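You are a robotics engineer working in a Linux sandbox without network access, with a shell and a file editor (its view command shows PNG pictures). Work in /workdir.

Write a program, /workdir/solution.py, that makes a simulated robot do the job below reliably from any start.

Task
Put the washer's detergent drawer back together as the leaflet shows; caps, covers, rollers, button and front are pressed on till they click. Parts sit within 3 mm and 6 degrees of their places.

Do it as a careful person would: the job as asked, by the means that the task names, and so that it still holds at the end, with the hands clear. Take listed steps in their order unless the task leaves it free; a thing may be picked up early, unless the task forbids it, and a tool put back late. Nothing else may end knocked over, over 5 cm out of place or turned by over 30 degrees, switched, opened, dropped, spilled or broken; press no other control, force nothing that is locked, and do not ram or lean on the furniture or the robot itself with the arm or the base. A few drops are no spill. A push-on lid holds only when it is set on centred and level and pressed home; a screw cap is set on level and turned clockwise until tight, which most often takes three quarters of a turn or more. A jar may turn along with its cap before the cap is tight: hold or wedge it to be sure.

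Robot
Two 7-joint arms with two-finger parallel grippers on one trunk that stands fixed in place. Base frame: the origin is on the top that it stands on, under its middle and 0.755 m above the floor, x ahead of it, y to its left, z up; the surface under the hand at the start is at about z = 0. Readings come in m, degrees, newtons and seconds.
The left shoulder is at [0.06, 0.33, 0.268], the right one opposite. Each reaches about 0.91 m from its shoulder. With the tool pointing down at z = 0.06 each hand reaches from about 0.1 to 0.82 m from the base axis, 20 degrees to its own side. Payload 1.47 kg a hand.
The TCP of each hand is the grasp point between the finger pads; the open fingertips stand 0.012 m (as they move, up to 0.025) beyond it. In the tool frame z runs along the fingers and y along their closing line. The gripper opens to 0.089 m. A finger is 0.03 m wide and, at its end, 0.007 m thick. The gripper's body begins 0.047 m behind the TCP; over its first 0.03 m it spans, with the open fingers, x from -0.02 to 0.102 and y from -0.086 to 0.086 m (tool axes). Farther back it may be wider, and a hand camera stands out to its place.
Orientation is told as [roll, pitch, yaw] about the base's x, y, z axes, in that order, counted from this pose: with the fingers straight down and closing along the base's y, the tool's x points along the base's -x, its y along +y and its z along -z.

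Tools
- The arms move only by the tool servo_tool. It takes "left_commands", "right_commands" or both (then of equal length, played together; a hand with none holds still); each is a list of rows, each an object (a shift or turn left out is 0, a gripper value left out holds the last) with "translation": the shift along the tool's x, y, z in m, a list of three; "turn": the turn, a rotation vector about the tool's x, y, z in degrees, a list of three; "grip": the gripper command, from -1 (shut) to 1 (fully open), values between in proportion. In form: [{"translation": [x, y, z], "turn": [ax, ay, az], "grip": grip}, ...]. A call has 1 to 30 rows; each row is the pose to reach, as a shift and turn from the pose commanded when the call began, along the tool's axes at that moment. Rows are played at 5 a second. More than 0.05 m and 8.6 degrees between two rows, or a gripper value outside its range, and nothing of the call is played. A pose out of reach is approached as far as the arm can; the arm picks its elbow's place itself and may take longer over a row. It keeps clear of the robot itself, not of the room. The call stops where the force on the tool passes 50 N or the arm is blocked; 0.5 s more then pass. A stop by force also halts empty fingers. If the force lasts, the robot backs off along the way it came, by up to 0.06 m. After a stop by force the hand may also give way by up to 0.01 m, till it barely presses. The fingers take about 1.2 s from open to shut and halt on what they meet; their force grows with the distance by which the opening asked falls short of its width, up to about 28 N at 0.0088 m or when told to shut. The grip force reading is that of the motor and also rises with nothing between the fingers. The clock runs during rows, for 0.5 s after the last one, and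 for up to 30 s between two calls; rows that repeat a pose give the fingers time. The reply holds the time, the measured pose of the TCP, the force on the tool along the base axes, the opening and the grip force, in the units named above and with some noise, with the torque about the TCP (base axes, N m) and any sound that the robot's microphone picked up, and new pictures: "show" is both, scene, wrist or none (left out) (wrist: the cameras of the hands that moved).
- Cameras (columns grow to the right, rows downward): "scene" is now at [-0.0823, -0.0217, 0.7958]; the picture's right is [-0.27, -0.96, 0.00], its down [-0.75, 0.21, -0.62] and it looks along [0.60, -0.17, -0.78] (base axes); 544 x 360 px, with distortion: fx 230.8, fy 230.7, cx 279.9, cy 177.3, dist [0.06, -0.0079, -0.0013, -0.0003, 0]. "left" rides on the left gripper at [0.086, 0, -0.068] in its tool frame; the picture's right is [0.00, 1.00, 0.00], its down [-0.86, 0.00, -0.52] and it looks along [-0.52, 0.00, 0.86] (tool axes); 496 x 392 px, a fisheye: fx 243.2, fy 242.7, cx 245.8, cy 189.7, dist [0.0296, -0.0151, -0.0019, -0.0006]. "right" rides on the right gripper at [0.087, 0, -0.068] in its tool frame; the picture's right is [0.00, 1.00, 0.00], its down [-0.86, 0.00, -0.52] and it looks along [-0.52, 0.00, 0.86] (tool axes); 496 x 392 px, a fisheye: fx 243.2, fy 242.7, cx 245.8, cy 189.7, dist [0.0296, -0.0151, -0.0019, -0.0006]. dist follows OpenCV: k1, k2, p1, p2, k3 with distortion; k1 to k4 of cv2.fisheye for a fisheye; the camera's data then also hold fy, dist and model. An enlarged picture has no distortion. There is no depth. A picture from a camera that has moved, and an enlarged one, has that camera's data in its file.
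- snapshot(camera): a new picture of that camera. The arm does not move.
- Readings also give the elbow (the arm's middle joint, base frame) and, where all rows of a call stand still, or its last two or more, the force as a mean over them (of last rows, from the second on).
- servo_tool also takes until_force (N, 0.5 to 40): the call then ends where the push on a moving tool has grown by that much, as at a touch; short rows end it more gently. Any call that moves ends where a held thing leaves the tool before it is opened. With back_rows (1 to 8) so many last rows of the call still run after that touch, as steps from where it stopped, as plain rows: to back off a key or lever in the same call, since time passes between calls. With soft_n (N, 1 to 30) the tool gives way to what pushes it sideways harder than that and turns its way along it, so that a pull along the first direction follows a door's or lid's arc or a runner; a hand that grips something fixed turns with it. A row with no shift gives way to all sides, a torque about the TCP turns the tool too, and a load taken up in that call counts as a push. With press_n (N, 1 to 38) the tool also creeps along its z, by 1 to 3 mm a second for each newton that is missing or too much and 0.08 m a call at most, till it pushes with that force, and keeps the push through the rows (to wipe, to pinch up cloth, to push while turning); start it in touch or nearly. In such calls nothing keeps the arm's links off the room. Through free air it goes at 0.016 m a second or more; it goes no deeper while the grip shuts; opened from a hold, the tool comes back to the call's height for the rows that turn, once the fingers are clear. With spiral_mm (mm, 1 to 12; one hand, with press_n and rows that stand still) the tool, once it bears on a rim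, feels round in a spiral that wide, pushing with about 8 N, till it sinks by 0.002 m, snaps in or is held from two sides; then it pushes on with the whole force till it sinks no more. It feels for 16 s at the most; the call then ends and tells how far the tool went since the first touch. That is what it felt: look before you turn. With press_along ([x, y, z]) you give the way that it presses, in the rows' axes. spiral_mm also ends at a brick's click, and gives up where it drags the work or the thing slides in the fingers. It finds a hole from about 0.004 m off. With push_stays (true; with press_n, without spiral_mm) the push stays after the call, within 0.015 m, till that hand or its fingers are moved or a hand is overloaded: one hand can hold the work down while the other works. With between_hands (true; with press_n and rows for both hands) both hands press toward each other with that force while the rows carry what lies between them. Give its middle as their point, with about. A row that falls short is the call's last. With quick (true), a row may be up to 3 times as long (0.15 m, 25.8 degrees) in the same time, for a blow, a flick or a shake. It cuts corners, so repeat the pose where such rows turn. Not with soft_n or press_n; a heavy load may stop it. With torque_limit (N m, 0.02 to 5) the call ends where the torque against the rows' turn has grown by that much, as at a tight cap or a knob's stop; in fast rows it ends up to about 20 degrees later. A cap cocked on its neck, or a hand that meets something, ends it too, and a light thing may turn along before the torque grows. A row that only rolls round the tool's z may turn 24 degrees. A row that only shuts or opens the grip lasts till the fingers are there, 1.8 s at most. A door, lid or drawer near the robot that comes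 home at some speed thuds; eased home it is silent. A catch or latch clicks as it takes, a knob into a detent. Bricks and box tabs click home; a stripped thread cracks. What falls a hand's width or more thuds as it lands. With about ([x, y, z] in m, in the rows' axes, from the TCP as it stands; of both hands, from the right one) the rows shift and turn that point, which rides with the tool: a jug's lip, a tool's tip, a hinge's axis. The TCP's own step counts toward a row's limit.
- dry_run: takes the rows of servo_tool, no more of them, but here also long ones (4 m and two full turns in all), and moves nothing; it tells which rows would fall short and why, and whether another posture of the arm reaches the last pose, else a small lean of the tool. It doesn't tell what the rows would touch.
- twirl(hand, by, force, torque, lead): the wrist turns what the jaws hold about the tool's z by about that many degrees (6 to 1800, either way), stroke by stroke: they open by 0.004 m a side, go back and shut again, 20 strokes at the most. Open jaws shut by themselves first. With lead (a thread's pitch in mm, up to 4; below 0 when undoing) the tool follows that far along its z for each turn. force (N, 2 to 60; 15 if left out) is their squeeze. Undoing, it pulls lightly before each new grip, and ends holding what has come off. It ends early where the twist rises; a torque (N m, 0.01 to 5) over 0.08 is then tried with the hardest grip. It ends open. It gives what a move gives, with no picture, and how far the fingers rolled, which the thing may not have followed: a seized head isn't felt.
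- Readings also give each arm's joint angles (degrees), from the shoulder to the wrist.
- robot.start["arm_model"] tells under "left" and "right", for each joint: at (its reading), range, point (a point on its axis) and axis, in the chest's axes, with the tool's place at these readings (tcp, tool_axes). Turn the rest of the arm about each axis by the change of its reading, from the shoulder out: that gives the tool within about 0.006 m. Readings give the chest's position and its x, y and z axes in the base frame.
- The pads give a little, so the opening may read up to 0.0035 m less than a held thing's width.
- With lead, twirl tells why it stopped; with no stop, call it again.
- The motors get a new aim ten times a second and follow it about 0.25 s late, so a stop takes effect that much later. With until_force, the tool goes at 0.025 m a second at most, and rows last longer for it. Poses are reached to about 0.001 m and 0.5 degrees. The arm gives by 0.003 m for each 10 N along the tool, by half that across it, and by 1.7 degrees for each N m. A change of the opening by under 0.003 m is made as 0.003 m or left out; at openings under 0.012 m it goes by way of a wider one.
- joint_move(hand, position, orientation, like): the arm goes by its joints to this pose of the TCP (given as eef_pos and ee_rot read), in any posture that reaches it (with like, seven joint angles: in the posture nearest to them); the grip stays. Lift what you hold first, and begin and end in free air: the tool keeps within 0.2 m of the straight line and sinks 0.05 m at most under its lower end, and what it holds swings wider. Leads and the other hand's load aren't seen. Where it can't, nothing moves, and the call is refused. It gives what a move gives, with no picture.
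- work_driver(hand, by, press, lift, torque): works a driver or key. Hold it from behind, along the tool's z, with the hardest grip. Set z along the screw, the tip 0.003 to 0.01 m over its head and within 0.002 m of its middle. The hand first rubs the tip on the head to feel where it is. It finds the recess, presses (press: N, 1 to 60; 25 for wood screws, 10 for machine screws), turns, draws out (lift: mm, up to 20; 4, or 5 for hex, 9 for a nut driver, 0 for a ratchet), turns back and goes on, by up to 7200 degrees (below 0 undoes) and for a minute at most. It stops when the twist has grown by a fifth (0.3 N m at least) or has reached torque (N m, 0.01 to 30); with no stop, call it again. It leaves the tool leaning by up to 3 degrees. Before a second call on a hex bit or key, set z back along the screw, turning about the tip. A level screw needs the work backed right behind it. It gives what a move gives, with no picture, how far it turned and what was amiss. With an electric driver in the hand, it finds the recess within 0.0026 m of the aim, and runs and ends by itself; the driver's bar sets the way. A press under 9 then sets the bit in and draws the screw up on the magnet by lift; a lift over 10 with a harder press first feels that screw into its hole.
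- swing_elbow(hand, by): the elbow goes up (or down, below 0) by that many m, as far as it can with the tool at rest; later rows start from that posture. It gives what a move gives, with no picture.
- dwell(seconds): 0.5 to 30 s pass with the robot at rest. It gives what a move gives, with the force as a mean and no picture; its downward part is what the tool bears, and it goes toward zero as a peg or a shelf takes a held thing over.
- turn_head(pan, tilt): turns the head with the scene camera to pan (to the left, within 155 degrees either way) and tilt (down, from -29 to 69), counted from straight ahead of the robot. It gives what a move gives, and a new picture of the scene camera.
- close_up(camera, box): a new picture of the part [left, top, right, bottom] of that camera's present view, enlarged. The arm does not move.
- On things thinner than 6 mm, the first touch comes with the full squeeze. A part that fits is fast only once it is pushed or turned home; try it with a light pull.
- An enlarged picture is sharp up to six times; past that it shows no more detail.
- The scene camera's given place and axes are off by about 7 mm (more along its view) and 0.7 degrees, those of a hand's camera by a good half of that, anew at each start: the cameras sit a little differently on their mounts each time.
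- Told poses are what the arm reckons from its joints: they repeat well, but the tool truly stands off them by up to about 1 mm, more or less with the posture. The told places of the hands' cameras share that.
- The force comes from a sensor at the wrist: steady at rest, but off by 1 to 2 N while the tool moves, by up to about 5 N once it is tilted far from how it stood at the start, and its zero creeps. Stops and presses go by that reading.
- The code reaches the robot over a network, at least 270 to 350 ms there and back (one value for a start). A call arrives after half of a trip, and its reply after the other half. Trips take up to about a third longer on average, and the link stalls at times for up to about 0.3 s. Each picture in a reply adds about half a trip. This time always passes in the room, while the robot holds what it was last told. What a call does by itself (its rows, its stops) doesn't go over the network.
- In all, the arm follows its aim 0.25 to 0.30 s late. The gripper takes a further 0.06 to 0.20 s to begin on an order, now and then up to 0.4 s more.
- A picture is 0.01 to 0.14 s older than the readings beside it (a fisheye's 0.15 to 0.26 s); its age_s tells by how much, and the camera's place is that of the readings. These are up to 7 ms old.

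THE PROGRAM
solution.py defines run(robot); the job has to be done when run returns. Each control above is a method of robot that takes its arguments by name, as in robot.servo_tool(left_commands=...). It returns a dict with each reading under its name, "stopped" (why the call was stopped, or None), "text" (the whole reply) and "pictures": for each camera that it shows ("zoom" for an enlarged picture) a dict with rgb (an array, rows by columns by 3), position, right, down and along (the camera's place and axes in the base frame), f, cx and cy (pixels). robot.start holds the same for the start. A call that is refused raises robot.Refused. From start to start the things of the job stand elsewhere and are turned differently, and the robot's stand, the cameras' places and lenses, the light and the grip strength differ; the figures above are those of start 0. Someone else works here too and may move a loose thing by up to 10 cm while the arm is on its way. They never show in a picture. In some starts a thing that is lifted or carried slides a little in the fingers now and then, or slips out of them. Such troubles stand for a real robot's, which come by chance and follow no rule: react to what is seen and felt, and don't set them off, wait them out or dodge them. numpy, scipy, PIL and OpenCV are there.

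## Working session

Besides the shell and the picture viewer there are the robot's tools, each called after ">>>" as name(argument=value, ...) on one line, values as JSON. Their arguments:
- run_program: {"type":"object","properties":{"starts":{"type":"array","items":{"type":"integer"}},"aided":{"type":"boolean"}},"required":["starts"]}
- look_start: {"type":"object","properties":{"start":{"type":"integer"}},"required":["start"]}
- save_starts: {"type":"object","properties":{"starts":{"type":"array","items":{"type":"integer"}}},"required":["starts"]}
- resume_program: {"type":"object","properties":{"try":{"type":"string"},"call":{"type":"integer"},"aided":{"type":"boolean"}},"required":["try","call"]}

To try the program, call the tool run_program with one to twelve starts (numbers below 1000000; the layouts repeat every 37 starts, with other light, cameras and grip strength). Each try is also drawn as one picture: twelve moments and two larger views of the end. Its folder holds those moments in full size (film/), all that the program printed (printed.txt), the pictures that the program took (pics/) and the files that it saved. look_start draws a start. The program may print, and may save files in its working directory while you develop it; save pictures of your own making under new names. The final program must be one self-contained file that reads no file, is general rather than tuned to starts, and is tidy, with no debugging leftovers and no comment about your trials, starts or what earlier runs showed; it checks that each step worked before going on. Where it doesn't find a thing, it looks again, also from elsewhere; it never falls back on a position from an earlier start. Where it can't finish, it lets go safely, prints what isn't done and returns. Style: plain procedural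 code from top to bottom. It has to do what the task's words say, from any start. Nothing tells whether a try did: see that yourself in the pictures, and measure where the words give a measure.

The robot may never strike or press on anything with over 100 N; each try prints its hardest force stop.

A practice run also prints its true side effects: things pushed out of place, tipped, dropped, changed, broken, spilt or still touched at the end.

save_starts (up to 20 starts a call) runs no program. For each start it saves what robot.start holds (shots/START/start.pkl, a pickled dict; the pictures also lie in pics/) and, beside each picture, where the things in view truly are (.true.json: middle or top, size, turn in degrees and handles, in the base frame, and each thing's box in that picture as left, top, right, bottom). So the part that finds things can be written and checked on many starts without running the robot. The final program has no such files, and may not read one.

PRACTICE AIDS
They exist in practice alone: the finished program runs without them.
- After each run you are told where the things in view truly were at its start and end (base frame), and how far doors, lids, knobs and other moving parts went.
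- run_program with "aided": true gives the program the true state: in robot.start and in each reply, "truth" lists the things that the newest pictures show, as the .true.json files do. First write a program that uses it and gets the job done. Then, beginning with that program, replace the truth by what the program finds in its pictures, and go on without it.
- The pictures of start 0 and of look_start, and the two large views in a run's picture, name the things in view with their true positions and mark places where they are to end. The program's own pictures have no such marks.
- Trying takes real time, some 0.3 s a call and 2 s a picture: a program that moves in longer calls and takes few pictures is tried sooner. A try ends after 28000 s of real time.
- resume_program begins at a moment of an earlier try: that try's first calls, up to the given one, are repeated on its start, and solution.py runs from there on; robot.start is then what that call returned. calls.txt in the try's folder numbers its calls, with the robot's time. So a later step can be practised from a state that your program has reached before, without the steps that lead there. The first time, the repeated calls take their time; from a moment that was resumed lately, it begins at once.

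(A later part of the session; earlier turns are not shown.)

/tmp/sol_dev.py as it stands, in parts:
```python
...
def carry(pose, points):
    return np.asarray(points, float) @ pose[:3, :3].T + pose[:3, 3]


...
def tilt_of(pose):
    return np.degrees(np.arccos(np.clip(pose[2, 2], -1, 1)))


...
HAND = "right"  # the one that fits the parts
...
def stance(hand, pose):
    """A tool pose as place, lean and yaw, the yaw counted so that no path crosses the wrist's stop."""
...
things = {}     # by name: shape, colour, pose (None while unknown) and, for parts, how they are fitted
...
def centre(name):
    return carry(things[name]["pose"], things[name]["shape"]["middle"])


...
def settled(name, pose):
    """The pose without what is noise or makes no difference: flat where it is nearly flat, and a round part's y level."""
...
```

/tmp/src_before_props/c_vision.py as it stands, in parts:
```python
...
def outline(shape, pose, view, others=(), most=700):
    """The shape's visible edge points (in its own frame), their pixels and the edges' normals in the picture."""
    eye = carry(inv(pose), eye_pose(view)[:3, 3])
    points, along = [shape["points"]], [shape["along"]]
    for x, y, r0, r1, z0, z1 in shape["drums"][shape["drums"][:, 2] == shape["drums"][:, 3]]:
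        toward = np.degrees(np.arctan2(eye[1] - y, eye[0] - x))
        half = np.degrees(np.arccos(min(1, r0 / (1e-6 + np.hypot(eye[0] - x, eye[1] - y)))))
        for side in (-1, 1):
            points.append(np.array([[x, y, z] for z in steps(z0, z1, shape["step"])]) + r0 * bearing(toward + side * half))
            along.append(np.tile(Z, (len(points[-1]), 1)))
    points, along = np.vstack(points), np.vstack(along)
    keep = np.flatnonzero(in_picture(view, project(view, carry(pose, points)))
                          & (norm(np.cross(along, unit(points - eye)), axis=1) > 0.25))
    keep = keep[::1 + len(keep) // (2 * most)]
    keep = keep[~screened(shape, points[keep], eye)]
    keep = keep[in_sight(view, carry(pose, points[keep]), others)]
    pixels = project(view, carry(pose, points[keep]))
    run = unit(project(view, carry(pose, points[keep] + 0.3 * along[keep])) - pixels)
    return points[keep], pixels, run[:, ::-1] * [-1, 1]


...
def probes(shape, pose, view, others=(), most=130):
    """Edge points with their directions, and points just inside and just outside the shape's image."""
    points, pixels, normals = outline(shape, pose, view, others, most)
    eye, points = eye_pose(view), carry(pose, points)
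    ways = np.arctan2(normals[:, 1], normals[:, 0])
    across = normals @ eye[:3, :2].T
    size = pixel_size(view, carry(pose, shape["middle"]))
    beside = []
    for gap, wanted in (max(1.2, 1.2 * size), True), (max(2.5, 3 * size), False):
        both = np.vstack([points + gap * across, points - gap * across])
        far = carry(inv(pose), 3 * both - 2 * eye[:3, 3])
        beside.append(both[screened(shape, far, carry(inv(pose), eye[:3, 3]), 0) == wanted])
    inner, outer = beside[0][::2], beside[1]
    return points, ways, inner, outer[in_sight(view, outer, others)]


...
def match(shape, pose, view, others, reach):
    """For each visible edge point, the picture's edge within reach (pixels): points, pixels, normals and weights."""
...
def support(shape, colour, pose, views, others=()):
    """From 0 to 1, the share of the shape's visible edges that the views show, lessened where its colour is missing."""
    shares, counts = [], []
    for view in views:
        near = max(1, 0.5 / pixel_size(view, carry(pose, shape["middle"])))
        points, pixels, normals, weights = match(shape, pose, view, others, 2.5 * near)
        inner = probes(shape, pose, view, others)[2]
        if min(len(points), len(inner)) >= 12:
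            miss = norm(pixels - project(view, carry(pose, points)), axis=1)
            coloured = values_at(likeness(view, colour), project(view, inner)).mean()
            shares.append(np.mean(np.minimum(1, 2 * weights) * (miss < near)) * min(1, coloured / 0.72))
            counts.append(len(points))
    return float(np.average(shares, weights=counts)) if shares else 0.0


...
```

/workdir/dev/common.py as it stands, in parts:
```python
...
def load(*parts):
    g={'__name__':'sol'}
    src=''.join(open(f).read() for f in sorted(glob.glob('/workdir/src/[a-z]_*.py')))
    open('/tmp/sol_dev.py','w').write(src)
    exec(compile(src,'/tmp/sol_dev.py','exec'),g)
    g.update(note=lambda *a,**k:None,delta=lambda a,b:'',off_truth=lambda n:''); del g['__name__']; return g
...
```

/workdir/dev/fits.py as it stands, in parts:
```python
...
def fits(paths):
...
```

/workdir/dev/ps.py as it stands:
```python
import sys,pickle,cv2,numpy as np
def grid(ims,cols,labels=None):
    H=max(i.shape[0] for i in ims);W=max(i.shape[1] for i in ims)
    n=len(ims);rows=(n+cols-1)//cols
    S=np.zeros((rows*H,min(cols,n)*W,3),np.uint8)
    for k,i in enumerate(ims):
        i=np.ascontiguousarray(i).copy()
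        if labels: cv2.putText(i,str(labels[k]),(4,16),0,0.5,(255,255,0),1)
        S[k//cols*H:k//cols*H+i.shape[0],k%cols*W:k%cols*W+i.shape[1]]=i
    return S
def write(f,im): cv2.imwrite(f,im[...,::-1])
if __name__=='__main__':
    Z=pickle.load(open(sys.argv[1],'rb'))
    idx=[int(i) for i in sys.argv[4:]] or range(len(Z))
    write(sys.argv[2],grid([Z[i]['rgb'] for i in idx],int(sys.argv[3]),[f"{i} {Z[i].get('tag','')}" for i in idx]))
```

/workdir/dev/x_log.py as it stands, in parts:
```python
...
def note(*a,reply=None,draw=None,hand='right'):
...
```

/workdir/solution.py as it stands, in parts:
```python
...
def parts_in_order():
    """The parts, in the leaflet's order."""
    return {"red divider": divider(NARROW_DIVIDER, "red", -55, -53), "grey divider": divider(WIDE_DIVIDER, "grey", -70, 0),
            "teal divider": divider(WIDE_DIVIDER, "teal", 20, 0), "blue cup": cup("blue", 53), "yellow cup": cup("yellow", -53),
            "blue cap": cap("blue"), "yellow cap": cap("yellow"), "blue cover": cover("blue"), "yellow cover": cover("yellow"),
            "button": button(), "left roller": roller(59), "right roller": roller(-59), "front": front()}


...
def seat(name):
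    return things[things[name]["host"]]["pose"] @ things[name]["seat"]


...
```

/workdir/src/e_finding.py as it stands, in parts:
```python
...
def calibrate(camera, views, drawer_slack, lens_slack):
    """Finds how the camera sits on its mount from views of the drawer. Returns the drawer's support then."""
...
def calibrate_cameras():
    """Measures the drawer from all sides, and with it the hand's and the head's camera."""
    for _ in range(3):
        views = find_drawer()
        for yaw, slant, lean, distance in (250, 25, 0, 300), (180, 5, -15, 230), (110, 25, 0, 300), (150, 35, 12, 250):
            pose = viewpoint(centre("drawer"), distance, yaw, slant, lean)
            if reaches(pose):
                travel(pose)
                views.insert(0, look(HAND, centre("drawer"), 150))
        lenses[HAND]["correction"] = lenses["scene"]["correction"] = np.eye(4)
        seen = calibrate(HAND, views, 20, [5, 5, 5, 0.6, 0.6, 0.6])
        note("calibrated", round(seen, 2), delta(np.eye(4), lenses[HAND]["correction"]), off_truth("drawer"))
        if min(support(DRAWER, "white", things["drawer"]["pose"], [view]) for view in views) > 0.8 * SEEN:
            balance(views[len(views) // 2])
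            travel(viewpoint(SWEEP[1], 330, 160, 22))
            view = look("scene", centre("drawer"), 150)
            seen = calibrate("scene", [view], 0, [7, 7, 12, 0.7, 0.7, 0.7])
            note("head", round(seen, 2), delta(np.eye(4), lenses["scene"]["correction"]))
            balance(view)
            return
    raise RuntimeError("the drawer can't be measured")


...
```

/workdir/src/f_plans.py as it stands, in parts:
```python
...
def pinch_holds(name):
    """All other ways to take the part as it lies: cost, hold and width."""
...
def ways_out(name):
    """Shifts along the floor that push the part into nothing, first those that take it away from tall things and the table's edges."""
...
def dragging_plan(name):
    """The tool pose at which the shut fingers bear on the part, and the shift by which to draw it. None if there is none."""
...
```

```bash
cd /workdir; cat dev/build.sh dev/final.sh dev/x_log.py dev/x_chaos.py dev/x_flat.py dev/st.py dev/replay2.py dev/t_prop.py dev/stats.py; ls runs | tail -40; ls /tmp/rp
```

```text
#!/bin/sh
cd /workdir; cat src/[a-z]_*.py dev/x_log.py $1 > solution.py; python3 -m py_compile solution.py
#!/bin/sh
cd /workdir; cat src/[a-z]_*.py | grep -v '^ *note(' > solution.py; python3 -m py_compile solution.py && python3 dev/unused.py && echo BUILD OK; grep -n 'note(\|off_truth\|delta(' solution.py; wc -l solution.py


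# ---- development only
import pickle as _pickle, re as _re, traceback as _tb
_LOG=open('log.txt','w'); _N=[0]; _CALLS=[]
_NAMES={'detergent drawer':'drawer','liquid gate':'teal divider','powder baffle':'grey divider','prewash divider':'red divider','bleach cup':'yellow cup','softener cup':'blue cup','yellow siphon cap':'yellow cap','blue siphon cap':'blue cap','yellow cup cover':'yellow cover','blue cup cover':'blue cover','guide roller':'roller','release button':'button','drawer front panel':'front','detergent drawer leaflet':'stand'}
_TRUTH={}
def delta(a,b):
    d=inv(a)@b; return '['+' '.join('%.1f'%v for v in np.r_[d[:3,3],turn_of(d)])+']'
def off_truth(name):
    c=[t for k,t in _TRUTH.items() if _NAMES.get(t['name'])==name.replace('left ','').replace('right ','')]
    if not c or things[name]['pose'] is None: return '?'
    t=min(c,key=lambda t:norm(np.array(t['centre'])*1000-centre(name)))
    return 'off %s yaw %.1f tilt %s'%((centre(name)-np.array(t['centre'])*1000).round(1).tolist(),(yaw_of(things[name]['pose'])-t['yaw']+180)%180-90,t['tilt'])
def note(*a,reply=None,draw=None,hand='right'):
    s=' '.join(str(round(float(x),2) if isinstance(x,float) else x) for x in a).replace('np.float64','')
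    if reply is not None:
        extra=[l for l in reply['text'].split('\n') if not _re.match(r'(time_s|left[_ ]|right[_ ]|chest |head pan)',l)]
        s+=' F%s w%.1f/%.1f '%(reply.get(hand+'_contact_force'),1000*reply['left_width'],1000*reply['right_width'])+' '.join(e.replace('the force on the tool changed by as much as was asked; the commanded pose now lies on the row\'s line, as far along as the tool got','UF') for e in extra)
    if draw is not None:
        v,names=draw; im=v['rgb'].copy()
        for k,n in enumerate(names):
            if things[n]['pose'] is not None:
                for u in outline(things[n]['shape'],things[n]['pose'],v,others(n))[1].round().astype(int): im[u[1],u[0]]=((255,0,255),(0,255,255))[k%2]
        _N[0]+=1; cv2.imwrite('d%03d.png'%_N[0],im[...,::-1]); s+=' <d%d>'%_N[0]
    _LOG.write('%d %.0f %s\n'%(len(_CALLS),link['time_s'],s)); _LOG.flush()
_ask=ask
def ask(name,**k):
    try: r=_ask(name,**k)
    except Exception as e:
        _CALLS.append((name,k,e.args)); raise
    _CALLS.append((name,k,r))
    for t in r.get('truth') or []:
        key=t['name']
        if key=='guide roller': key+=str(sum(1 for u in r['truth'][:r['truth'].index(t)] if u['name']==key))
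        _TRUTH[key]=t
    if r.get('stopped') and 'as much as was asked' not in str(r['stopped']): _LOG.write('%d STOP %s\n'%(len(_CALLS),r['stopped']))
    for l in r['text'].split('\n'):
        if _re.search('sound|heard|short',l): _LOG.write('%d TEXT %s\n'%(len(_CALLS),l[:200]))
    return r
_run=run
def run(robot):
    try: _run(robot)
    except Exception:
        _LOG.write(_tb.format_exc()); raise
    finally:
        _LOG.flush(); _pickle.dump((dict(robot.start),_CALLS,_FITS),open('calls.pkl','wb'))
_FITS=[]
_refit=refit
def refit(name,views,slack,basis=None):
    pose,seen=_refit(name,views,slack,basis)
    if name!='drawer' and 'lenses' in globals():
        _FITS.append(dict(call=len(_CALLS),name=name,pose=pose,seen=seen,held=bool(held),views=[{k:v[k] for k in('rgb','f','centre','told','camera','robot')} for v in views],
          lenses={c:{k:l[k].copy() for k in('correction','white')} for c,l in lenses.items()},poses={n:t['pose'] for n,t in things.items()}))
    return pose,seen
_RECS=[]
_recognise=recognise
def recognise(name,views,within,sure):
    state=dict(call=len(_CALLS),name=name,within=within,sure=sure,views=[{k:v[k] for k in('rgb','f','centre','told','camera','robot')} for v in views],
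          lenses={c:{k:l[k].copy() for k in('correction','white','place')} for c,l in lenses.items()},poses={n:t['pose'] for n,t in things.items()},fitted={n:t['fitted'] for n,t in things.items()})
    pose,seen=_recognise(name,views,within,sure)
    if sure>0.8:
        _RECS.append(dict(state,pose=pose,seen=seen,truth=dict(_TRUTH))); _pickle.dump(_RECS,open('recs.pkl','wb'))
    return pose,seen

_ask2=ask; _dice=[None]; _DROPS={}
def ask(name,**k):
    if _dice[0] is None: _dice[0]=np.random.default_rng(int(abs(link['right_eef_pos'][1])*1e5)+_SEED)
    rows=k.get('right_commands') or []
    if name=='servo_tool' and held and len(rows)>=6 and 'until_force' not in k and _DROPS.get(held['name'],0)<1 and _dice[0].random()<_P:
        i=int(_dice[0].integers(1,len(rows)-2)); rows=[dict(r) for r in rows[:i+3]]
        rows[i]['grip']=grip_value(min(88,held['width']+8)); _DROPS[held['name']]=1
        _ask2(name,right_commands=rows); note('CHAOS',held['name'],i,tool(HAND)[:3,3].round())
        r=_ask2(name,right_commands=[{'grip':grip_value(max(0,held['width']-5))}]*3)
        r=dict(r,stopped='chaos drop'); link.update(r); return r
    return _ask2(name,**k)
_fit_part=fit_part
def fit_part(name,in_doubt):
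    ok=_fit_part(name,in_doubt)
    if not ok:
        note('FAILED',name); print('FAILED',name); withdraw()
        if 'cup' in name: return False
        things[name]['fitted']=False
    return True
def look_over(names): 
    for n in names: things[n]['fitted']=True
_SEED=1; _P=0.3

_ask2=ask; _dice=[None]; _DROPS={}
def ask(name,**k):
    if _dice[0] is None: _dice[0]=np.random.default_rng(int(abs(link['right_eef_pos'][1])*1e5)+_SEED)
    rows=k.get('right_commands') or []
    if name=='servo_tool' and held and len(rows)>=5 and 'until_force' not in k and _DROPS.get(held['name'],0)<1 and _dice[0].random()<_P:
        i=int(_dice[0].integers(len(rows)//2 if tool(HAND)[2,3]<100 else 1,len(rows)-1)); rows=[dict(r) for r in rows[:i+3]]
        rows[i]['grip']=grip_value(min(88,held['width']+10)); _DROPS[held['name']]=1
        _ask2(name,right_commands=rows); note('CHAOS',held['name'],i,tool(HAND)[:3,3].round())
        r=_ask2(name,right_commands=[{'grip':grip_value(max(0,held['width']-5))}]*3)
        r=dict(r,stopped='chaos drop'); link.update(r); return r
    return _ask2(name,**k)
_fit_part=fit_part
def fit_part(name,in_doubt):
    if not any(w in name for w in _ONLY): raise RuntimeError('end of test')
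    ok=_fit_part(name,in_doubt)
    if not ok:
        note('FAILED',name); print('FAILED',name); withdraw()
        if 'cup' in name: return False
        things[name]['fitted']=False
    return True
_SEED=2; _P=0.6; _ONLY=('divider',)
from common import *
G=load();globals().update(G)
def restore(f):
    things.clear(); things.update(parts_in_order(),drawer=thing(DRAWER,'white',360))
    for n,q in f['poses'].items():
        if n not in things: things[n]=thing(TRAY if 'tray' in n else LEAFLET if 'leaf' in n else HOLDER,'green',180)
        things[n]['pose']=q; things[n]['fitted']=f.get('fitted',{}).get(n,False)
    for k,l in f['lenses'].items(): lenses[k]=l
def grabbed(run,func):
    for f in pickle.load(open(f'/tmp/grab/{run}_{func}.pkl','rb')):
        restore(f); fix(f['args']); yield f
def fix(a):
    if isinstance(a,dict) and 'rgb' in a: a.setdefault('unknown',np.ones(a['rgb'].shape[:2],np.uint8))
    elif isinstance(a,(list,tuple)):
        for x in a: fix(x)
    return a
def drawn(view,shape,pose,around=()):
    im=view['rgb'].copy()
    for u in outline(shape,pose,view,around)[1].round().astype(int): im[u[1],u[0]]=(255,0,255)
    return im
def drawm(v,shape,p,around,size=380):
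    im=cv2.resize(v['rgb'],None,fx=3,fy=3,interpolation=cv2.INTER_CUBIC); im=np.clip(im*1.6,0,255).astype(np.uint8)
    near=max(1,0.5/pixel_size(v,carry(p,shape['middle'])))
    pts,pix,nor,w=match(shape,p,v,around,2.5*near); u=project(v,carry(p,pts)); ok=np.minimum(1,2*w)*(norm(pix-u,axis=1)<near)
    for a,o,ww in zip(u,ok,w): cv2.circle(im,tuple((a*3+1).round().astype(int)),2,(0,255,0) if o>0.5 else (255,0,0) if ww>0.25 else (255,255,0),-1)
    if not len(u): return cv2.resize(im,(size,size))
    c=((u.min(0)+u.max(0))/2*3).astype(int); h=int(np.ptp(u,axis=0).max()*1.7+20); im=cv2.copyMakeBorder(im,h,h,h,h,0); return cv2.resize(im[c[1]:c[1]+2*h,c[0]:c[0]+2*h],(size,size),interpolation=cv2.INTER_AREA)
"""replays a run's own program with the present x_log -> /tmp/rp/run/recs.pkl"""
import sys,os,pickle
run=sys.argv[1]; d='/workdir/runs/'+run
start,calls=pickle.load(open(d+'/calls.pkl','rb'))[:2]
order=[l.split()[-1] for l in open(d+'/calls.txt') if l[0].isdigit()]
class Done(BaseException): pass
class R:
    class Refused(Exception): pass
    def __init__(s): s.start=start; s.i=0; s.j=0
    def dry_run(s,**k):
        s.j+=1; return {'text':'fall short' if s.j<len(order) and order[s.j]=='dry_run' else 'ok'}
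    def __getattr__(s,n):
        def f(**k):
            if s.i>=len(calls) or calls[s.i][0]!=n: print(run,'ends at',s.i,'of',len(calls)); raise Done
            c=calls[s.i]; s.i+=1; s.j+=1
            if isinstance(c[2],tuple): raise R.Refused(*c[2])
            return c[2]
        return f
full=open(d+'/solution.py').read()
src=full.split('# ---- development only')[0]+open('/workdir/dev/x_log.py').read()+(full[full.index('\n_ask2=ask'):] if '_ask2=ask' in full else '')
os.makedirs('/tmp/rp/'+run,exist_ok=True); os.chdir('/tmp/rp/'+run)
g={'print':lambda *a:None}; exec(compile(src,'sol','exec'),g)
try: g['run'](R())
except Done: pass
print(run,len(g['_RECS']))
from fits import *
run,name=sys.argv[1],sys.argv[2]; n=0
for f in fits([f'/workdir/runs/{run}/calls.pkl']):
    if f['name']==name and not f['held'] and tilt_of(f['pose'])>80 and f['seen']>0.4:
        things[name]['pose']=settled(name,f['pose'])
        t0=time.time(); holds=list(pinch_holds(name)); print(f['call'],centre(name).round(),len(holds),round(time.time()-t0,1),'way out',way_out(name).round())
        for i,(hold,width,pose) in enumerate(resting_plans(name,holds)):
            print('   ',stance(HAND,things[name]['pose']@hold).round(),width,stance(HAND,pose@hold).round(),round(tilt_of(pose)),(inv(things['drawer']['pose'])@pose)[:3,3].round(),round(time.time()-t0,1))
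            if i==0 and tilt_of(pose)<60:
                old=things[name]['pose']; things[name]['pose']=settled(name,raised(pose,4-carry(pose,things[name]['shape']['skin'])[:,2].min()))
                pl=fitting_plan(name,usual_holds(name)); u=pl is not None; pl=pl or fitting_plan(name,list(pinch_holds(name)))
                print('      then',u,pl and (stance(HAND,things[name]['pose']@pl[0]).round(),pl[1],pl[0][:3,3].round(),stance(HAND,seat(name)@pl[2]@pl[0]).round())); things[name]['pose']=old
            if i>0: break
        n+=1
        if n>4: break
import sys,re,glob,collections,numpy as np
S=collections.defaultdict(list)
for p in sorted(sum((glob.glob(f'/workdir/runs/{r}_*/log.txt') for r in sys.argv[1:]),[])):
    for l in open(p):
        m=re.match(r'\d+ \d+ (.*?) (seen|after|looked over) ([\d.]+) \[([^\]]*)\]',l)
        if m: v=np.array(m[4].split(),float); S[m[2],m[1].split()[-1] if 'grey' not in m[1] else 'greydiv'].append((float(m[3]),np.linalg.norm(v[:3]),np.hypot(*v[3:5])))
        m=re.match(r'\d+ \d+ (.*?) in hand \[([\d.]+), ([\d.]+)\]',l)
        if m: S['in hand',m[1].split()[-1] if 'grey' not in m[1] else 'greydiv'].append((max(float(m[2]),float(m[3])),0,0))
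        m=re.match(r'\d+ \d+ (drawer|head|blue cup|yellow cup) ([\d.]+) \[([^\]]*)\]',l)
        if m: v=np.array(m[3].split(),float); S['follow',m[1].split()[-1]].append((float(m[2]),np.linalg.norm(v[:3]),np.hypot(*v[3:5])))
        m=re.match(r'\d+ \d+ (.*?) press \[([^\]]*)\] \[[^\]]*\] 1',l)
        if m: S['click',m[1].split()[-1]].append((float(m[2].split()[2]),0,0))
        m=re.match(r'\d+ \d+ (.*?) touch True ([-\d.]+)',l)
        if m: S['proud',m[1].split()[-1]].append((float(m[2]),0,0))
        m=re.match(r'\d+ \d+ (.*?) enter \[([^\]]*)\]',l)
        if m: S['enter',m[1].split()[-1]].append((np.linalg.norm(np.array(m[2].split(),float))>0,0,0))
for k in sorted(S):
    a=np.array(S[k],float)
    print(k,len(a),'lowest',np.sort(a[:,0])[:3].round(2),'med %.2f mean %.2f max %.2f'%(np.median(a[:,0]),a[:,0].mean(),a[:,0].max()),('shift %s tilt %.1f'%(np.sort(a[:,1])[-3:].round(1),a[:,2].max())) if a[:,1].any() else '')
023_start2
023_start22
023_start24
023_start3
023_start31
024_start1
024_start13
024_start16
024_start22
024_start6
024_start7
025_start16
026_start14
026_start15
026_start17
026_start20
026_start21
026_start22
026_start23
026_start26
026_start27
026_start28
026_start30
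026_start32
027_start12
027_start17
027_start4
027_start9
028_start103
028_start108
028_start112
029_start115
029_start120
029_start124
030_start12
030_start13
030_start19
030_start25
030_start4
030_start9
018_start0
018_start10
018_start4
018_start6
027_start17
027_start4
030_start13
030_start19
030_start25
030_start4
```

```bash
cd /workdir; cat dev/common.py dev/fits.py dev/unused.py; sh dev/final.sh
```

```text
import sys,pickle,glob,time
import numpy as np,cv2
from ps import grid,write
def load(*parts):
    g={'__name__':'sol'}
    src=''.join(open(f).read() for f in sorted(glob.glob('/workdir/src/[a-z]_*.py')))
    open('/tmp/sol_dev.py','w').write(src)
    exec(compile(src,'/tmp/sol_dev.py','exec'),g)
    g.update(note=lambda *a,**k:None,delta=lambda a,b:'',off_truth=lambda n:''); del g['__name__']; return g
NAMES={'detergent drawer':'drawer','liquid gate':'teal divider','powder baffle':'grey divider','prewash divider':'red divider','bleach cup':'yellow cup','softener cup':'blue cup','yellow siphon cap':'yellow cap','blue siphon cap':'blue cap','yellow cup cover':'yellow cover','blue cup cover':'blue cover','guide roller':'roller','release button':'button','drawer front panel':'front'}
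def true_poses(G,truth):
    out=[]
    for t in truth:
        if t['name'] in NAMES:
            n=NAMES[t['name']]
            T=G['frame']((t['centre'][0]*1000,t['centre'][1]*1000,t['foot_top_z'][0]*1000),(0,0,t['yaw']-90))
            if n=='drawer': T=T@G['frame']((3,0,0))
            out.append((n,T,t))
    return out
from common import *
G=load();globals().update(G)
def fits(paths):
    for p in paths:
        s,c,F=pickle.load(open(p,'rb'))
        for f in F:
            things.clear(); things.update(parts_in_order(),drawer=thing(DRAWER,'white',360))
            for n,q in f['poses'].items():
                if n not in things: things[n]=thing(TRAY if 'tray' in n else LEAFLET if 'leaf' in n else HOLDER,'green',180)
                things[n]['pose']=q
            for k,l in f['lenses'].items(): lenses[k]=l
            f['run']=p.split('/')[-2]; yield f
if __name__=='__main__':
  S={}
  for f in fits(glob.glob('/tmp/rp/*/calls.pkl')):
    n=f['name']; o=things[n]
    if f['seen']<0.15: continue
    for v in f['views']:
        inner=probes(o['shape'],f['pose'],v,others(n))[2]
        if len(inner)<12: continue
        c,r=np.round(project(v,inner)).astype(int).clip(0,np.array(v['rgb'].shape[1::-1])-1).T
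        hsv=cv2.cvtColor(smooth(v)/np.float32(255*lenses[v['camera']]['white']),cv2.COLOR_RGB2HSV)[r,c]; hsv[:,0]=(hsv[:,0]+60)%360-60
        S.setdefault((o['colour'],v['camera'],f['held']),[]).append(np.r_[np.median(hsv,0),likeness(v,o['colour'])[r,c].mean(),support(o['shape'],o['colour'],f['pose'],[v],others(n))])
  for k in sorted(S):
    a=np.array(S[k]); print(k,len(a),' '.join('%s %.2f..%.2f'%(n,a[:,i].min(),a[:,i].max()) for i,n in enumerate(('h','s','v','like','sup'))))
import ast,sys,builtins,symtable
src=open('/workdir/solution.py').read(); t=ast.parse(src)
top={n.name for n in t.body if isinstance(n,ast.FunctionDef)}|{x.id for n in t.body if isinstance(n,ast.Assign) for g in n.targets for x in ast.walk(g) if isinstance(x,ast.Name)}
imp={(a.asname or a.name) for n in t.body if isinstance(n,(ast.Import,ast.ImportFrom)) for a in n.names}
loads={n.id for n in ast.walk(t) if isinstance(n,ast.Name) and isinstance(n.ctx,ast.Load)}
print('unused top:',sorted((top|imp)-loads-{'run'}))
for f in t.body:
    if isinstance(f,ast.FunctionDef):
        st={n.id for n in ast.walk(f) if isinstance(n,ast.Name) and isinstance(n.ctx,ast.Store)}|{a.arg for n in ast.walk(f) if isinstance(n,ast.arguments) for a in n.args+[x for x in (n.vararg,n.kwarg) if x]}|{h.name for h in ast.walk(f) if isinstance(h,ast.ExceptHandler) and h.name}
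        ld={n.id for n in ast.walk(f) if isinstance(n,ast.Name) and isinstance(n.ctx,ast.Load)}
        if st-ld-{'_','sight'}: print('unused in',f.name,st-ld-{'_'})
        if ld-st-top-imp-set(dir(builtins)): print('UNDEFINED in',f.name,ld-st-top-imp-set(dir(builtins)))
unused top: []
UNDEFINED in move {'pace', 'rest'}
unused in outline {'r1'}
unused in probes {'pixels'}
unused in support {'normals'}
unused in calibrate_cameras {'seen'}
BUILD OK
1818 solution.py
```

```bash
cd /workdir; python3 - <<'E'
import re
p='dev/unused.py'; s=open(p).read(); s=s.replace("n.args+[x","n.args+n.kwonlyargs+[x"); open(p,'w').write(s)
p='src/c_vision.py'; s=open(p).read()
s=s.replace('for x, y, r0, r1, z0, z1 in shape["drums"][shape["drums"][:, 2] == shape["drums"][:, 3]]:','for x, y, r0, _, z0, z1 in shape["drums"][shape["drums"][:, 2] == shape["drums"][:, 3]]:')
s=s.replace("    points, pixels, normals = outline(shape, pose, view, others, most)\n","    points, _, normals = outline(shape, pose, view, others, most)\n")
s=s.replace("points, pixels, normals, weights = match(shape, pose, view, others, 2.5 * near)","points, pixels, _, weights = match(shape, pose, view, others, 2.5 * near)")
open(p,'w').write(s)
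p='src/e_finding.py'; s=open(p).read()
s=s.replace('''        seen = calibrate(HAND, views, 20, [5, 5, 5, 0.6, 0.6, 0.6])
        note("calibrated", round(seen, 2), delta''','''        calibrate(HAND, views, 20, [5, 5, 5, 0.6, 0.6, 0.6])
        note("calibrated", delta''')
s=s.replace('''            seen = calibrate("scene", [view], 0, [7, 7, 12, 0.7, 0.7, 0.7])
            note("head", round(seen, 2), delta''','''            calibrate("scene", [view], 0, [7, 7, 12, 0.7, 0.7, 0.7])
            note("head calibrated", delta''')
open(p,'w').write(s)
E
sh dev/final.sh
cat > dev/t_drag.py <<'E'
from fits import *
run,name,call=sys.argv[1],sys.argv[2],int(sys.argv[3])
best_=None
for f in fits([f'/workdir/runs/{run}/calls.pkl']):
    if f['name']==name and not f['held'] and f['call']>=call:
        things[name]['pose']=settled(name,f['pose'])
        print(f['call'],round(f['seen'],2),centre(name).round(),round(tilt_of(things[name]['pose'])),'in drawer',carry(inv(things['drawer']['pose']),centre(name)).round())
        t0=time.time(); w=ways_out(name); print('ways',len(w),[x.round().tolist() for x in w[:4]],round(time.time()-t0,1))
        pl=dragging_plan(name); print(pl and (stance(HAND,pl[0]).round(),pl[1].round()),round(time.time()-t0,1))
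        holds=list(pinch_holds(name)); print('holds',len(holds),sorted(round(h[0],1) for h in holds)[:5],round(time.time()-t0,1))
        break
E
cd dev; grep -n "grey divider\|red divider" ../runs/030_start12/log.txt | cut -c1-200 | head -90
```

```text
unused top: []
BUILD OK
1818 solution.py
12:28 60 grey divider 0.76 off [-0.4, -1.6, 0.0] yaw -0.4 tilt 0
15:28 60 red divider 0.62 off [-0.5, -1.0, 0.0] yaw 0.4 tilt 0
24:28 60 red divider plan True 0
25:32 96 red divider seen 0.93 [-0.0 -0.1 1.0 -0.0 0.0 -0.2] off [-0.5, -1.0, 0.0] yaw 0.4 tilt 0 [ 523. -366.   72.    0.   -0.    0.  269.] 3 <d5>
26:35 104 red divider down False False [-0.1 -0.0 -0.0 0.0 -0.0 0.1]
27:36 106 red divider gripped 2.7 [-0.2  0.2 -0.1]
28:37 108 CHAOS red divider 4 [ 523. -366.  136.]
29:38 110 MISHAP red divider chaos drop [ 523. -366.  136.]
31:49 131 grey divider recognised 0.73 [0.73]
33:49 131 red divider recognised 0.76 [0.76, 0.76, 0.76, 0.76, 0.76]
34:49 131 red divider inspected [ 523. -366.   20.] 0.76 off [0.3, -1.8, 0.0] yaw 89.0 tilt 90 <d6>
35:49 131 red divider plan False 91
36:53 171 red divider seen 0.88 [-0.4 0.9 0.1 0.1 -0.8 0.1] off [0.3, -1.8, 0.0] yaw 89.0 tilt 90 [ 585. -349.   41.  -33.   -2.    0.  207.] 25.6 <d7>
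37:56 178 red divider down False False [0.0 -0.1 0.0 0.3 0.0 -0.2]
38:57 180 red divider gripped 20.8 [-0.3  1.  -0.1]
39:59 183 MISHAP red divider the fingers haven't got it properly [ 584. -338.   58.]
41:70 204 grey divider recognised 0.78 [0.78]
44:70 204 red divider recognised 0.79 [0.79, 0.79, 0.79, 0.78, 0.78]
45:70 204 red divider inspected [ 580. -368.   20.] 0.79 off [-0.2, -1.1, -0.4] yaw 88.8 tilt 90 <d8>
46:70 204 red divider plan False 85
47:74 243 red divider seen 0.92 [-0.2 0.5 -0.2 0.1 -1.3 -0.1] off [-0.2, -1.1, -0.4] yaw 88.8 tilt 90 [ 598. -346.   39.  -26.  -13.    0.  205.] 25.6 <d9>
48:77 251 red divider down False False [-0.2 0.2 0.3 -0.0 -0.0 0.1]
49:78 253 red divider gripped 20.8 [-0.2  0.4 -0.5]
50:80 256 MISHAP red divider the fingers haven't got it properly [ 593. -337.   56.]
52:91 277 grey divider recognised 0.77 [0.77]
55:91 277 red divider recognised 0.76 [0.76, 0.76, 0.76, 0.76, 0.76]
56:91 277 red divider inspected [ 579. -367.   20.] 0.76 off [-0.1, -1.5, -0.6] yaw 87.9 tilt 90 <d10>
57:91 277 red divider plan False 64
58:95 317 red divider seen 0.9 [0.0 0.6 0.1 -0.0 -1.5 -0.5] off [-0.1, -1.5, -0.6] yaw 87.9 tilt 90 [ 596. -349.   41.  -31.    7.    0.  191.] 25.6 <d11>
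59:98 324 red divider down False False [-0.3 0.3 0.4 0.2 -0.0 -0.0]
60:99 326 red divider gripped 20.4 [ 0.1  0.7 -0.2]
61:101 329 MISHAP red divider the fingers haven't got it properly [ 598. -339.   58.]
63:112 350 grey divider recognised 0.78 [0.78]
66:112 350 red divider recognised 0.77 [0.77, 0.77, 0.77, 0.77, 0.77]
67:112 350 red divider inspected [ 580. -368.   20.] 0.77 off [-0.1, -1.5, 0.3] yaw 89.8 tilt 90 <d12>
68:112 350 red divider plan False 71
69:116 376 red divider seen 0.89 [0.1 0.2 -0.2 -0.1 -0.6 -0.1] off [-0.1, -1.5, 0.3] yaw 89.8 tilt 90 [ 610. -350.   38.  -28.   -5.    0.  190.] 25.6 <d13>
70:119 383 red divider down False False [0.1 0.3 0.3 0.1 -0.0 -0.1]
71:120 385 red divider gripped 20.8 [-0.1  0.3 -0.2]
72:122 389 MISHAP red divider the fingers haven't got it properly [ 608. -341.   56.]
74:133 410 grey divider recognised 0.74 [0.74]
77:133 410 red divider recognised 0.79 [0.79, 0.79, 0.79, 0.79, 0.79]
78:133 410 red divider inspected [ 580. -367.   20.] 0.79 off [-0.1, -1.7, 0.1] yaw 88.6 tilt 90 <d14>
79:133 410 red divider plan False 76
80:137 436 red divider seen 0.88 [0.2 0.6 -0.4 0.0 -1.2 -0.3] off [-0.1, -1.7, 0.1] yaw 88.6 tilt 90 [ 595. -354.   41.  -25.   17.    0.  170.] 25.6 <d15>
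81:140 443 red divider down False False [-0.4 0.1 0.1 0.0 -0.1 0.1]
83:141 444 red divider gripped 18.1 [-0.1  0.3 -0.2]
84:143 448 MISHAP red divider the fingers haven't got it properly [ 601. -344.   59.]
86:154 469 grey divider recognised 0.75 [0.75]
89:154 469 red divider recognised 0.73 [0.73, 0.73, 0.73, 0.73, 0.73]
90:154 469 red divider inspected [ 581. -365.   20.] 0.73 off [-0.2, -2.0, 0.3] yaw 89.1 tilt 90 <d16>
91:154 469 red divider plan False 76
92:158 495 red divider seen 0.8 [-0.4 -0.5 -0.7 -0.2 0.9 -0.2] off [-0.2, -2.0, 0.3] yaw 89.1 tilt 90 [ 609. -360.   38.  -28.    6.    0.  166.] 25.6 <d17>
93:161 502 red divider down False False [-0.6 0.1 -0.1 0.1 -0.0 0.3]
94:162 504 red divider gripped 20.8 [0.8 1.1 2.1]
95:164 508 MISHAP red divider the fingers haven't got it properly [ 612. -350.   57.]
97:175 529 grey divider recognised 0.72 [0.72]
100:175 529 red divider recognised 0.76 [0.76, 0.76, 0.75, 0.75, 0.75]
101:175 529 red divider inspected [ 581. -365.   20.] 0.76 off [0.0, -2.1, 0.0] yaw 90.0 tilt 90 <d18>
102:175 529 red divider plan False 77
103:179 568 red divider seen 0.81 [-0.2 0.2 -0.2 0.1 -0.9 -0.4] off [0.0, -2.1, 0.0] yaw 90.0 tilt 90 [ 610. -360.   39.  -27.    5.    0.  167.] 25.6 <d19>
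104:182 575 red divider down False False [-0.1 0.6 0.5 0.2 -0.2 -0.1]
105:183 577 red divider gripped 20.8 [0.4 0.4 1.8]
106:185 580 MISHAP red divider the fingers haven't got it properly [ 611. -351.   56.]
108:196 602 grey divider recognised 0.72 [0.72]
111:196 602 red divider recognised 0.76 [0.76, 0.75, 0.74, 0.74, 0.74]
112:196 602 red divider inspected [ 582. -366.   20.] 0.76 off [-0.2, -2.0, -0.4] yaw -62.2 tilt 81 <d20>
113:196 602 red divider plan False 96
114:200 640 red divider seen 0.82 [-0.4 0.4 0.4 0.1 -0.9 -0.6] off [-0.2, -2.0, -0.4] yaw -62.2 tilt 81 [ 606. -366.   40.   -6.   28.    0.  158.] 25.6 <d21>
115:203 647 red divider down False False [0.4 0.5 -0.4 -0.1 -0.0 0.1]
116:204 649 red divider gripped 26.0 [-0.4 -0.3  0. ]
117:207 660 red divider set down [0.1 0.2 0.2 0.1 0.0 -0.2] [ 558. -208.   68.  -28.   -2.    0.   95.] 29
119:220 685 red divider recognised 0.87 [0.87, 0.78, 0.78, 0.78, 0.78]
120:220 685 red divider inspected [ 559. -214.   20.] 0.87 off [-0.1, -1.6, 0.0] yaw 0.1 tilt 25 <d22>
121:220 685 red divider plan True 139
122:224 710 red divider seen 0.59 [0.3 0.2 0.0 0.1 0.1 -0.2] off [-0.1, -1.6, 0.0] yaw 0.1 tilt 25 [ 560. -233.   69.   24.    2.   -0.  185.] 3.0 <d23>
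123:227 718 red divider down False False [-0.2 -0.2 0.2 -0.2 0.0 0.0]
124:228 720 red divider gripped 2.7 [-0.3  0.3  0.2]
128:235 730 red divider in hand [0.81, 0.8] [-0.6 -0.0 -0.3 -0.0 -0.6 -0.1] <d24>
129:237 736 red divider enter [0. 0. 0.] [0.6 -0.1 -4.2 0.0 -0.1 0.1] [-0.6  0.  -0.1]
130:238 740 red divider in 0 [0.2 0.2 -0.7 -0.1 -0.1 -0.1] [-0.6 -0.2  1. ]
133:243 745 red divider after 0.78 [-0.1 0.7 -0.1 0.0 -0.2 0.3] off [-0.0, -1.0, -0.1] yaw 0.2 tilt 0 <d25>
134:243 745 grey divider plan True 0
135:247 751 grey divider seen 0.93 [0.1 0.0 -0.0 -0.1 -0.1 -0.4] off [-0.3, -1.6, 0.0] yaw 0.5 tilt 0 [ 522. -441.   71.   -0.   -0.    0.  269.] 3 <d26>
136:250 759 grey divider down False False [0.6 0.2 -0.3 0.1 -0.2 -0.1]
137:251 761 grey divider gripped 2.7 [-0.4 -0.2  0. ]
138:252 763 CHAOS grey divider 5 [ 522. -441.  146.]
139:253 765 MISHAP grey divider chaos drop [ 522. -441.  146.]
145:264 786 grey divider recognised 0.68 [0.68, 0.68, 0.68, 0.68, 0.68]
146:264 786 grey divider inspected [ 522. -441.   20.] 0.68 off [-0.2, -1.1, 0.1] yaw -0.5 tilt 106 <d27>
```

```bash
cd /workdir/dev; sed -n 146,175p ../runs/030_start12/log.txt | cut -c1-200; python3 t_drag.py 030_start12 "red divider" 50;  grep -n "yellow cup" ../runs/027_start9/log.txt | cut -c1-180 | head -30; python3 - <<'E'
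import pickle
for r in '030_start12','027_start9':
    s,c,F=pickle.load(open(f'../runs/{r}/calls.pkl','rb'))
    print([(f['call'],f['name'],round(f['seen'],2)) for f in F if f['call']>250 and f['call']<500])
E
```

```text
264 786 grey divider inspected [ 522. -441.   20.] 0.68 off [-0.2, -1.1, 0.1] yaw -0.5 tilt 106 <d27>
264 786 grey divider plan False 1
264 786 MISHAP grey divider there is no way to take it as it lies [ 518. -455.  176.]
268 824 drawer 0.84 [0.3 -0.3 0.1 0.0 0.0 -0.0]
275 839 teal divider recognised 0.74 [0.74]
275 839 right roller recognised 0.88 [0.88]
275 839 front recognised 0.75 [0.75]
275 839 grey divider recognised 0.75 [0.75, 0.71, 0.71, 0.71, 0.71]
275 839 grey divider inspected [ 503. -454.   20.] 0.75 off [-0.5, -1.3, 0.0] yaw -0.4 tilt 106 <d28>
275 839 grey divider plan False 1
275 839 MISHAP grey divider there is no way to take it as it lies [ 499. -468.  142.]
279 864 drawer 0.88 [-0.2 0.2 -0.0 -0.0 -0.1 0.1]
286 879 teal divider recognised 0.77 [0.77]
286 879 right roller recognised 0.89 [0.89]
286 879 front recognised 0.74 [0.76]
286 879 grey divider recognised 0.77 [0.77, 0.72, 0.72, 0.72, 0.72]
286 879 grey divider inspected [ 503. -454.   20.] 0.77 off [-0.3, -1.1, 0.1] yaw -0.4 tilt 106 <d29>
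286 879 grey divider plan False 1
286 879 MISHAP grey divider there is no way to take it as it lies [ 497. -468.  142.]
290 904 drawer 0.85 [-0.2 -0.3 -0.0 -0.0 -0.0 -0.1]
297 919 teal divider recognised 0.79 [0.79]
297 919 right roller recognised 0.89 [0.89]
297 919 front recognised 0.82 [0.82]
297 919 grey divider recognised 0.75 [0.75, 0.7, 0.7, 0.7, 0.7]
297 919 grey divider inspected [ 503. -454.   20.] 0.75 off [-0.3, -1.2, 0.1] yaw -0.2 tilt 106 <d30>
297 919 grey divider plan False 1
297 919 MISHAP grey divider there is no way to take it as it lies [ 498. -468.  142.]
301 944 drawer 0.87 [0.1 0.0 -0.1 -0.0 0.0 0.0]
308 958 teal divider recognised 0.73 [0.73]
308 958 right roller recognised 0.89 [0.89]
53 0.88 [ 580. -368.   17.] 90 in drawer [  53. -222.   17.]
ways 28 [[31.0, 26.0, 0.0], [23.0, 19.0, 0.0], [15.0, 26.0, 0.0], [15.0, 13.0, 0.0]] 0.4
(array([ 580., -368.,   49.,    0.,   -0.,    0.,  180.]), array([31., 26.,  0.])) 0.8
holds 77 [np.float64(2.5), np.float64(2.7), np.float64(3.1), np.float64(3.3), np.float64(3.5)] 2.2
10:28 57 yellow cup 0.95 off [-1.1, -0.4, 0.0] yaw -0.3 tilt 0
158:387 984 yellow cup plan True 0
159:391 990 yellow cup seen 0.89 [0.7 0.5 0.2 0.6 0.1 0.1] off [-1.1, -0.4, 0.0] yaw -0.3 tilt 0 [475.  59.  70.   1.   0.  -0. 180.] 42.8 <d37>
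160:394 996 yellow cup down False False [0.5 -0.0 0.3 -0.1 -0.0 0.2]
161:395 998 yellow cup gripped 42.4 [-0.9 -0.7  1.2]
162:397 1003 CHAOS yellow cup 2 [504. -52. 152.]
163:398 1004 MISHAP yellow cup chaos drop [505. -52. 152.]
165:409 1023 yellow cup recognised 0.91 [0.87, 0.87, 0.87, 0.87, 0.87]
166:409 1023 yellow cup inspected [504. -52.  20.] 0.91 off [-0.3, -0.1, 0.4] yaw 4.5 tilt 90 <d38>
167:409 1023 yellow cup plan False 0
168:409 1023 MISHAP yellow cup there is no way to take it as it lies [511. -64. 176.]
170:420 1072 yellow cup recognised 0.88 [0.88, 0.85, 0.85, 0.84, 0.84]
171:420 1072 yellow cup inspected [520. -63.  20.] 0.88 off [-0.5, 0.0, 0.4] yaw 4.5 tilt 90 <d39>
172:420 1072 yellow cup plan False 0
173:420 1072 MISHAP yellow cup there is no way to take it as it lies [526. -75. 142.]
175:431 1120 yellow cup recognised 0.91 [0.91, 0.01]
176:431 1120 yellow cup inspected [520. -63.  20.] 0.91 off [-0.4, -0.2, 0.4] yaw 4.5 tilt 90 <d40>
177:431 1120 yellow cup plan False 0
178:431 1120 MISHAP yellow cup there is no way to take it as it lies [525. -75. 143.]
180:442 1143 yellow cup recognised 0.9 [0.9, 0.01]
181:442 1143 yellow cup inspected [520. -63.  20.] 0.9 off [-0.2, -0.3, 0.4] yaw 4.5 tilt 90 <d41>
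182:442 1143 yellow cup plan False 0
183:442 1143 MISHAP yellow cup there is no way to take it as it lies [526. -76. 143.]
185:453 1166 yellow cup recognised 0.92 [0.92, 0.02]
186:453 1166 yellow cup inspected [520. -63.  20.] 0.92 off [-0.4, -0.4, 0.4] yaw 4.5 tilt 90 <d42>
187:453 1166 yellow cup plan False 0
188:453 1166 MISHAP yellow cup there is no way to take it as it lies [526. -76. 143.]
190:464 1191 yellow cup recognised 0.91 [0.91, 0.02]
191:464 1191 yellow cup inspected [520. -63.  20.] 0.91 off [-0.2, -0.1, 0.4] yaw 4.5 tilt 90 <d43>
192:464 1191 yellow cup plan False 0
[(380, 'teal divider', 0.85), (401, 'teal divider', 0.88), (412, 'teal divider', 0.89), (412, 'teal divider', 0.9), (420, 'teal divider', 0.82)]
[(252, 'grey divider', 0.76), (277, 'grey divider', 0.69), (302, 'grey divider', 0.7), (327, 'grey divider', 0.76), (343, 'teal divider', 0.81), (354, 'teal divider', 0.65), (354, 'teal divider', 0.59), (362, 'teal divider', 0.81), (366, 'blue cup', 0.84), (377, 'blue cup', 0.83), (377, 'blue cup', 0.82), (387, 'blue cup', 0.76), (391, 'yellow cup', 0.89)]
```

```bash
cd /workdir; head -5 runs/030_start12/calls.txt; awk '$2>755 && $2<790' runs/030_start12/calls.txt | head -20; echo; awk '$2>100 && $2<125' runs/030_start12/calls.txt | head -12; echo;  awk '$2>995 && $2<1020' runs/027_start9/calls.txt | head -20; cat dev/x_stop.py dev/x_drop.py | head -40
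```

```text
1 1.3 s turn_head
2 2.9 s servo_tool
3 4.2 s servo_tool
4 7.9 s joint_move
5 11.2 s joint_move
281 756.3 s servo_tool
282 758.6 s servo_tool
283 760.7 s servo_tool
284 763.2 s servo_tool
285 765.4 s servo_tool
286 766.8 s dwell
287 768.7 s servo_tool
288 771.6 s servo_tool
289 772.0 s close_up
290 774.9 s servo_tool
291 775.2 s close_up
292 779.0 s servo_tool
293 779.4 s close_up
294 784.8 s servo_tool
295 786.3 s servo_tool
296 786.7 s close_up

34 101.4 s servo_tool
35 103.7 s servo_tool
36 105.8 s servo_tool
37 108.1 s servo_tool
38 110.0 s servo_tool
39 111.3 s dwell
40 113.3 s servo_tool
41 116.3 s servo_tool
42 116.6 s close_up
43 119.5 s servo_tool
44 119.9 s close_up
45 123.6 s servo_tool

405 996.4 s servo_tool
406 998.2 s servo_tool
407 1000.9 s servo_tool
408 1002.7 s servo_tool
409 1004.5 s servo_tool
410 1005.8 s dwell
411 1007.4 s servo_tool
412 1009.3 s servo_tool
413 1009.5 s close_up
414 1011.9 s servo_tool
415 1012.2 s close_up
416 1015.8 s servo_tool
417 1016.1 s close_up
def calibrate_cameras():
    raise RuntimeError('end of test')

import pickle
def prep(robot):
    connect(robot)
    things.clear()
    things.update(kit())
    for hand in SHOULDER:
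        if tool(hand)[2, 3] < 340:
            move(hand, raised(tool(hand), 350 - tool(hand)[2, 3]))
    unfold("left", (400, 440, 340))
    unfold("right", (520, -250, 340))
    hand, spot = "right", np.array([540, -200, 20.0])
    move(hand, viewpoint(spot, 400, 180, 12, -6), pace=45)
    views = [look(hand, spot, 290)]
    things["drawer"]["pose"], seen = search("drawer", views)
    for yaw, slant, lean, distance in (250, 25, 0, 300), (180, 5, -15, 230), (110, 25, 0, 300), (150, 35, 12, 250):
        move(hand, viewpoint(centre("drawer"), distance, yaw, slant, lean), pace=45)
        views.append(look(hand, centre("drawer"), 150))
    seen = calibrate(hand, views[::-1], 20, [5, 5, 5, 0.6, 0.6, 0.6])
    balance(views[2])
    note("calibrated", round(seen, 2), delta(np.eye(4), lenses[hand]["correction"]), lenses[hand]["white"].round(2))
    for y, names in (-480, ["front", "red divider", "grey divider", "teal divider", "left roller", "right roller"]), (90, [
            "blue cup", "yellow cup", "blue cover", "yellow cover", "blue cap", "yellow cap", "button"]):
        spot, views = np.array([520, y, 20.0]), []
        for yaw in (140, 180) if y < 0 else (270, 210):
            move(hand, viewpoint(spot, 330, yaw, 25, 0), pace=45)
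            views.insert(0, look(hand, spot, 190))
        if y < 0:
            view = look("scene", centre("drawer"), 150)
            seen = calibrate("scene", [view], 0, [7, 7, 12, 0.7, 0.7, 0.7])
            balance(view)
            note("head", round(seen, 2), delta(np.eye(4), lenses["scene"]["correction"]), lenses["scene"]["white"].round(2), draw=(view, ["drawer"]))
        for name in names:
            things[name]["pose"], seen = search(name, views)
            note(name, round(seen, 2), off_truth(name))
        note(draw=(views[0], names))

def run(robot):
```

```bash
cd /workdir; pkill -f replay2; cat > dev/x_only.py <<'E'

_fit_part=fit_part
def fit_part(name,in_doubt):
    names=list(parts_in_order())
    if names.index(name)<names.index(_ONLY) and things[name]['pose'] is None:
        things[name]['pose']=seat(name); things[name]['fitted']=True; return True
    if name!=_ONLY: return True
    _fit_part(name,in_doubt)
    raise RuntimeError('end of test')
_ONLY='grey divider'
E
sh dev/build.sh dev/x_only.py; tail -3 solution.py
```

```text
    _fit_part(name,in_doubt)
    raise RuntimeError('end of test')
_ONLY='grey divider'
```

>>> resume_program(try="030_start12", call=287, aided=true)

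```text
start 12: the program crashed; ended at 778 s after 6 calls; force stops 0; side effects: none; picture: runs/031_start12/film.png
truly, at the start (base frame, m): detergent drawer middle [0.504, -0.15, 0.024], turned 95.0 degrees; liquid gate middle [0.521, -0.52, 0.035], turned 89.0 degrees; powder baffle middle [0.522, -0.44, 0.035], turned 89.0 degrees; prewash divider middle [0.523, -0.365, 0.035], turned 89.0 degrees; bleach cup middle [0.475, 0.06, 0.031], turned 90.0 degrees; softener cup middle [0.475, 0.133, 0.031], turned 90.0 degrees; yellow siphon cap middle [0.493, 0.207, 0.036], turned 90.0 degrees; yellow cup cover middle [0.578, 0.064, 0.018], turned 90.0 degrees; guide roller middle [0.587, -0.448, 0.012], turned 89.0 degrees; blue siphon cap middle [0.437, 0.207, 0.036], turned 90.0 degrees; blue cup cover middle [0.578, 0.137, 0.018], turned 90.0 degrees; guide roller middle [0.588, -0.384, 0.012], turned 89.0 degrees; release button middle [0.57, 0.215, 0.019], turned 90.0 degrees; drawer front panel middle [0.454, -0.444, 0.04], turned 89.0 degrees; detergent drawer leaflet middle [0.26, -0.15, 0.133], turned 90.0 degrees; green drying tray middle [0.51, 0.145, 0.006], turned 90.0 degrees
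truly, at the end (base frame, m): detergent drawer middle [0.505, -0.15, 0.024], turned 95.0 degrees; liquid gate middle [0.521, -0.52, 0.035], turned 89.0 degrees; powder baffle middle [0.503, -0.453, 0.015], turned 90.0 degrees; prewash divider middle [0.457, -0.207, 0.034], turned 95.0 degrees; bleach cup middle [0.475, 0.06, 0.031], turned 90.0 degrees; softener cup middle [0.475, 0.133, 0.031], turned 90.0 degrees; yellow siphon cap middle [0.493, 0.207, 0.036], turned 90.0 degrees; yellow cup cover middle [0.578, 0.064, 0.018], turned 90.0 degrees; guide roller middle [0.587, -0.448, 0.012], turned 89.0 degrees; blue siphon cap middle [0.437, 0.207, 0.036], turned 90.0 degrees; blue cup cover middle [0.578, 0.137, 0.018], turned 90.0 degrees; guide roller middle [0.586, -0.388, 0.012], turned 90.0 degrees; release button middle [0.57, 0.215, 0.019], turned 90.0 degrees; drawer front panel middle [0.454, -0.444, 0.04], turned 89.0 degrees; green drying tray middle [0.522, -0.445, 0.009], turned 89.0 degrees
Traceback (most recent call last):
  File "solution.py", line 1894, in run
    try: _run(robot)
         ~~~~^^^^^^^
  File "solution.py", line 1840, in run
    clear_leaflet()
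    ~~~~~~~~~~~~~^^
  File "solution.py", line 1804, in clear_leaflet
    board = find_leaflet()
  File "solution.py", line 1729, in find_leaflet
    travel(viewpoint(spot, 430, 180, 40, -19))
           ~~~~~~~~~^^^^^^^^^^^^^^^^^^^^^^^^^
  File "solution.py", line 418, in viewpoint
    return frame(eye - carry(pose, lenses[HAND]["place"][:3, 3])) @ pose
                                   ~~~~~~^^^^^^
KeyError: 'right'
```

```bash
cd /workdir; cat > dev/x_resume.py <<'E'

_connect=connect
def connect(robot):
    pics=dict(robot.start.get('pictures') or {})
    for cam in ('left','right'):
        if cam not in pics: pics.update(robot.snapshot(camera=cam)['pictures'])
    class R:
        start=dict(robot.start,pictures=pics)
        def __getattr__(s,n): return getattr(robot,n)
    _connect(R())
E
cat dev/x_resume.py dev/x_only.py > /tmp/x.py; sh dev/build.sh /tmp/x.py; tail -1 solution.py
```

```text
_ONLY='grey divider'
```

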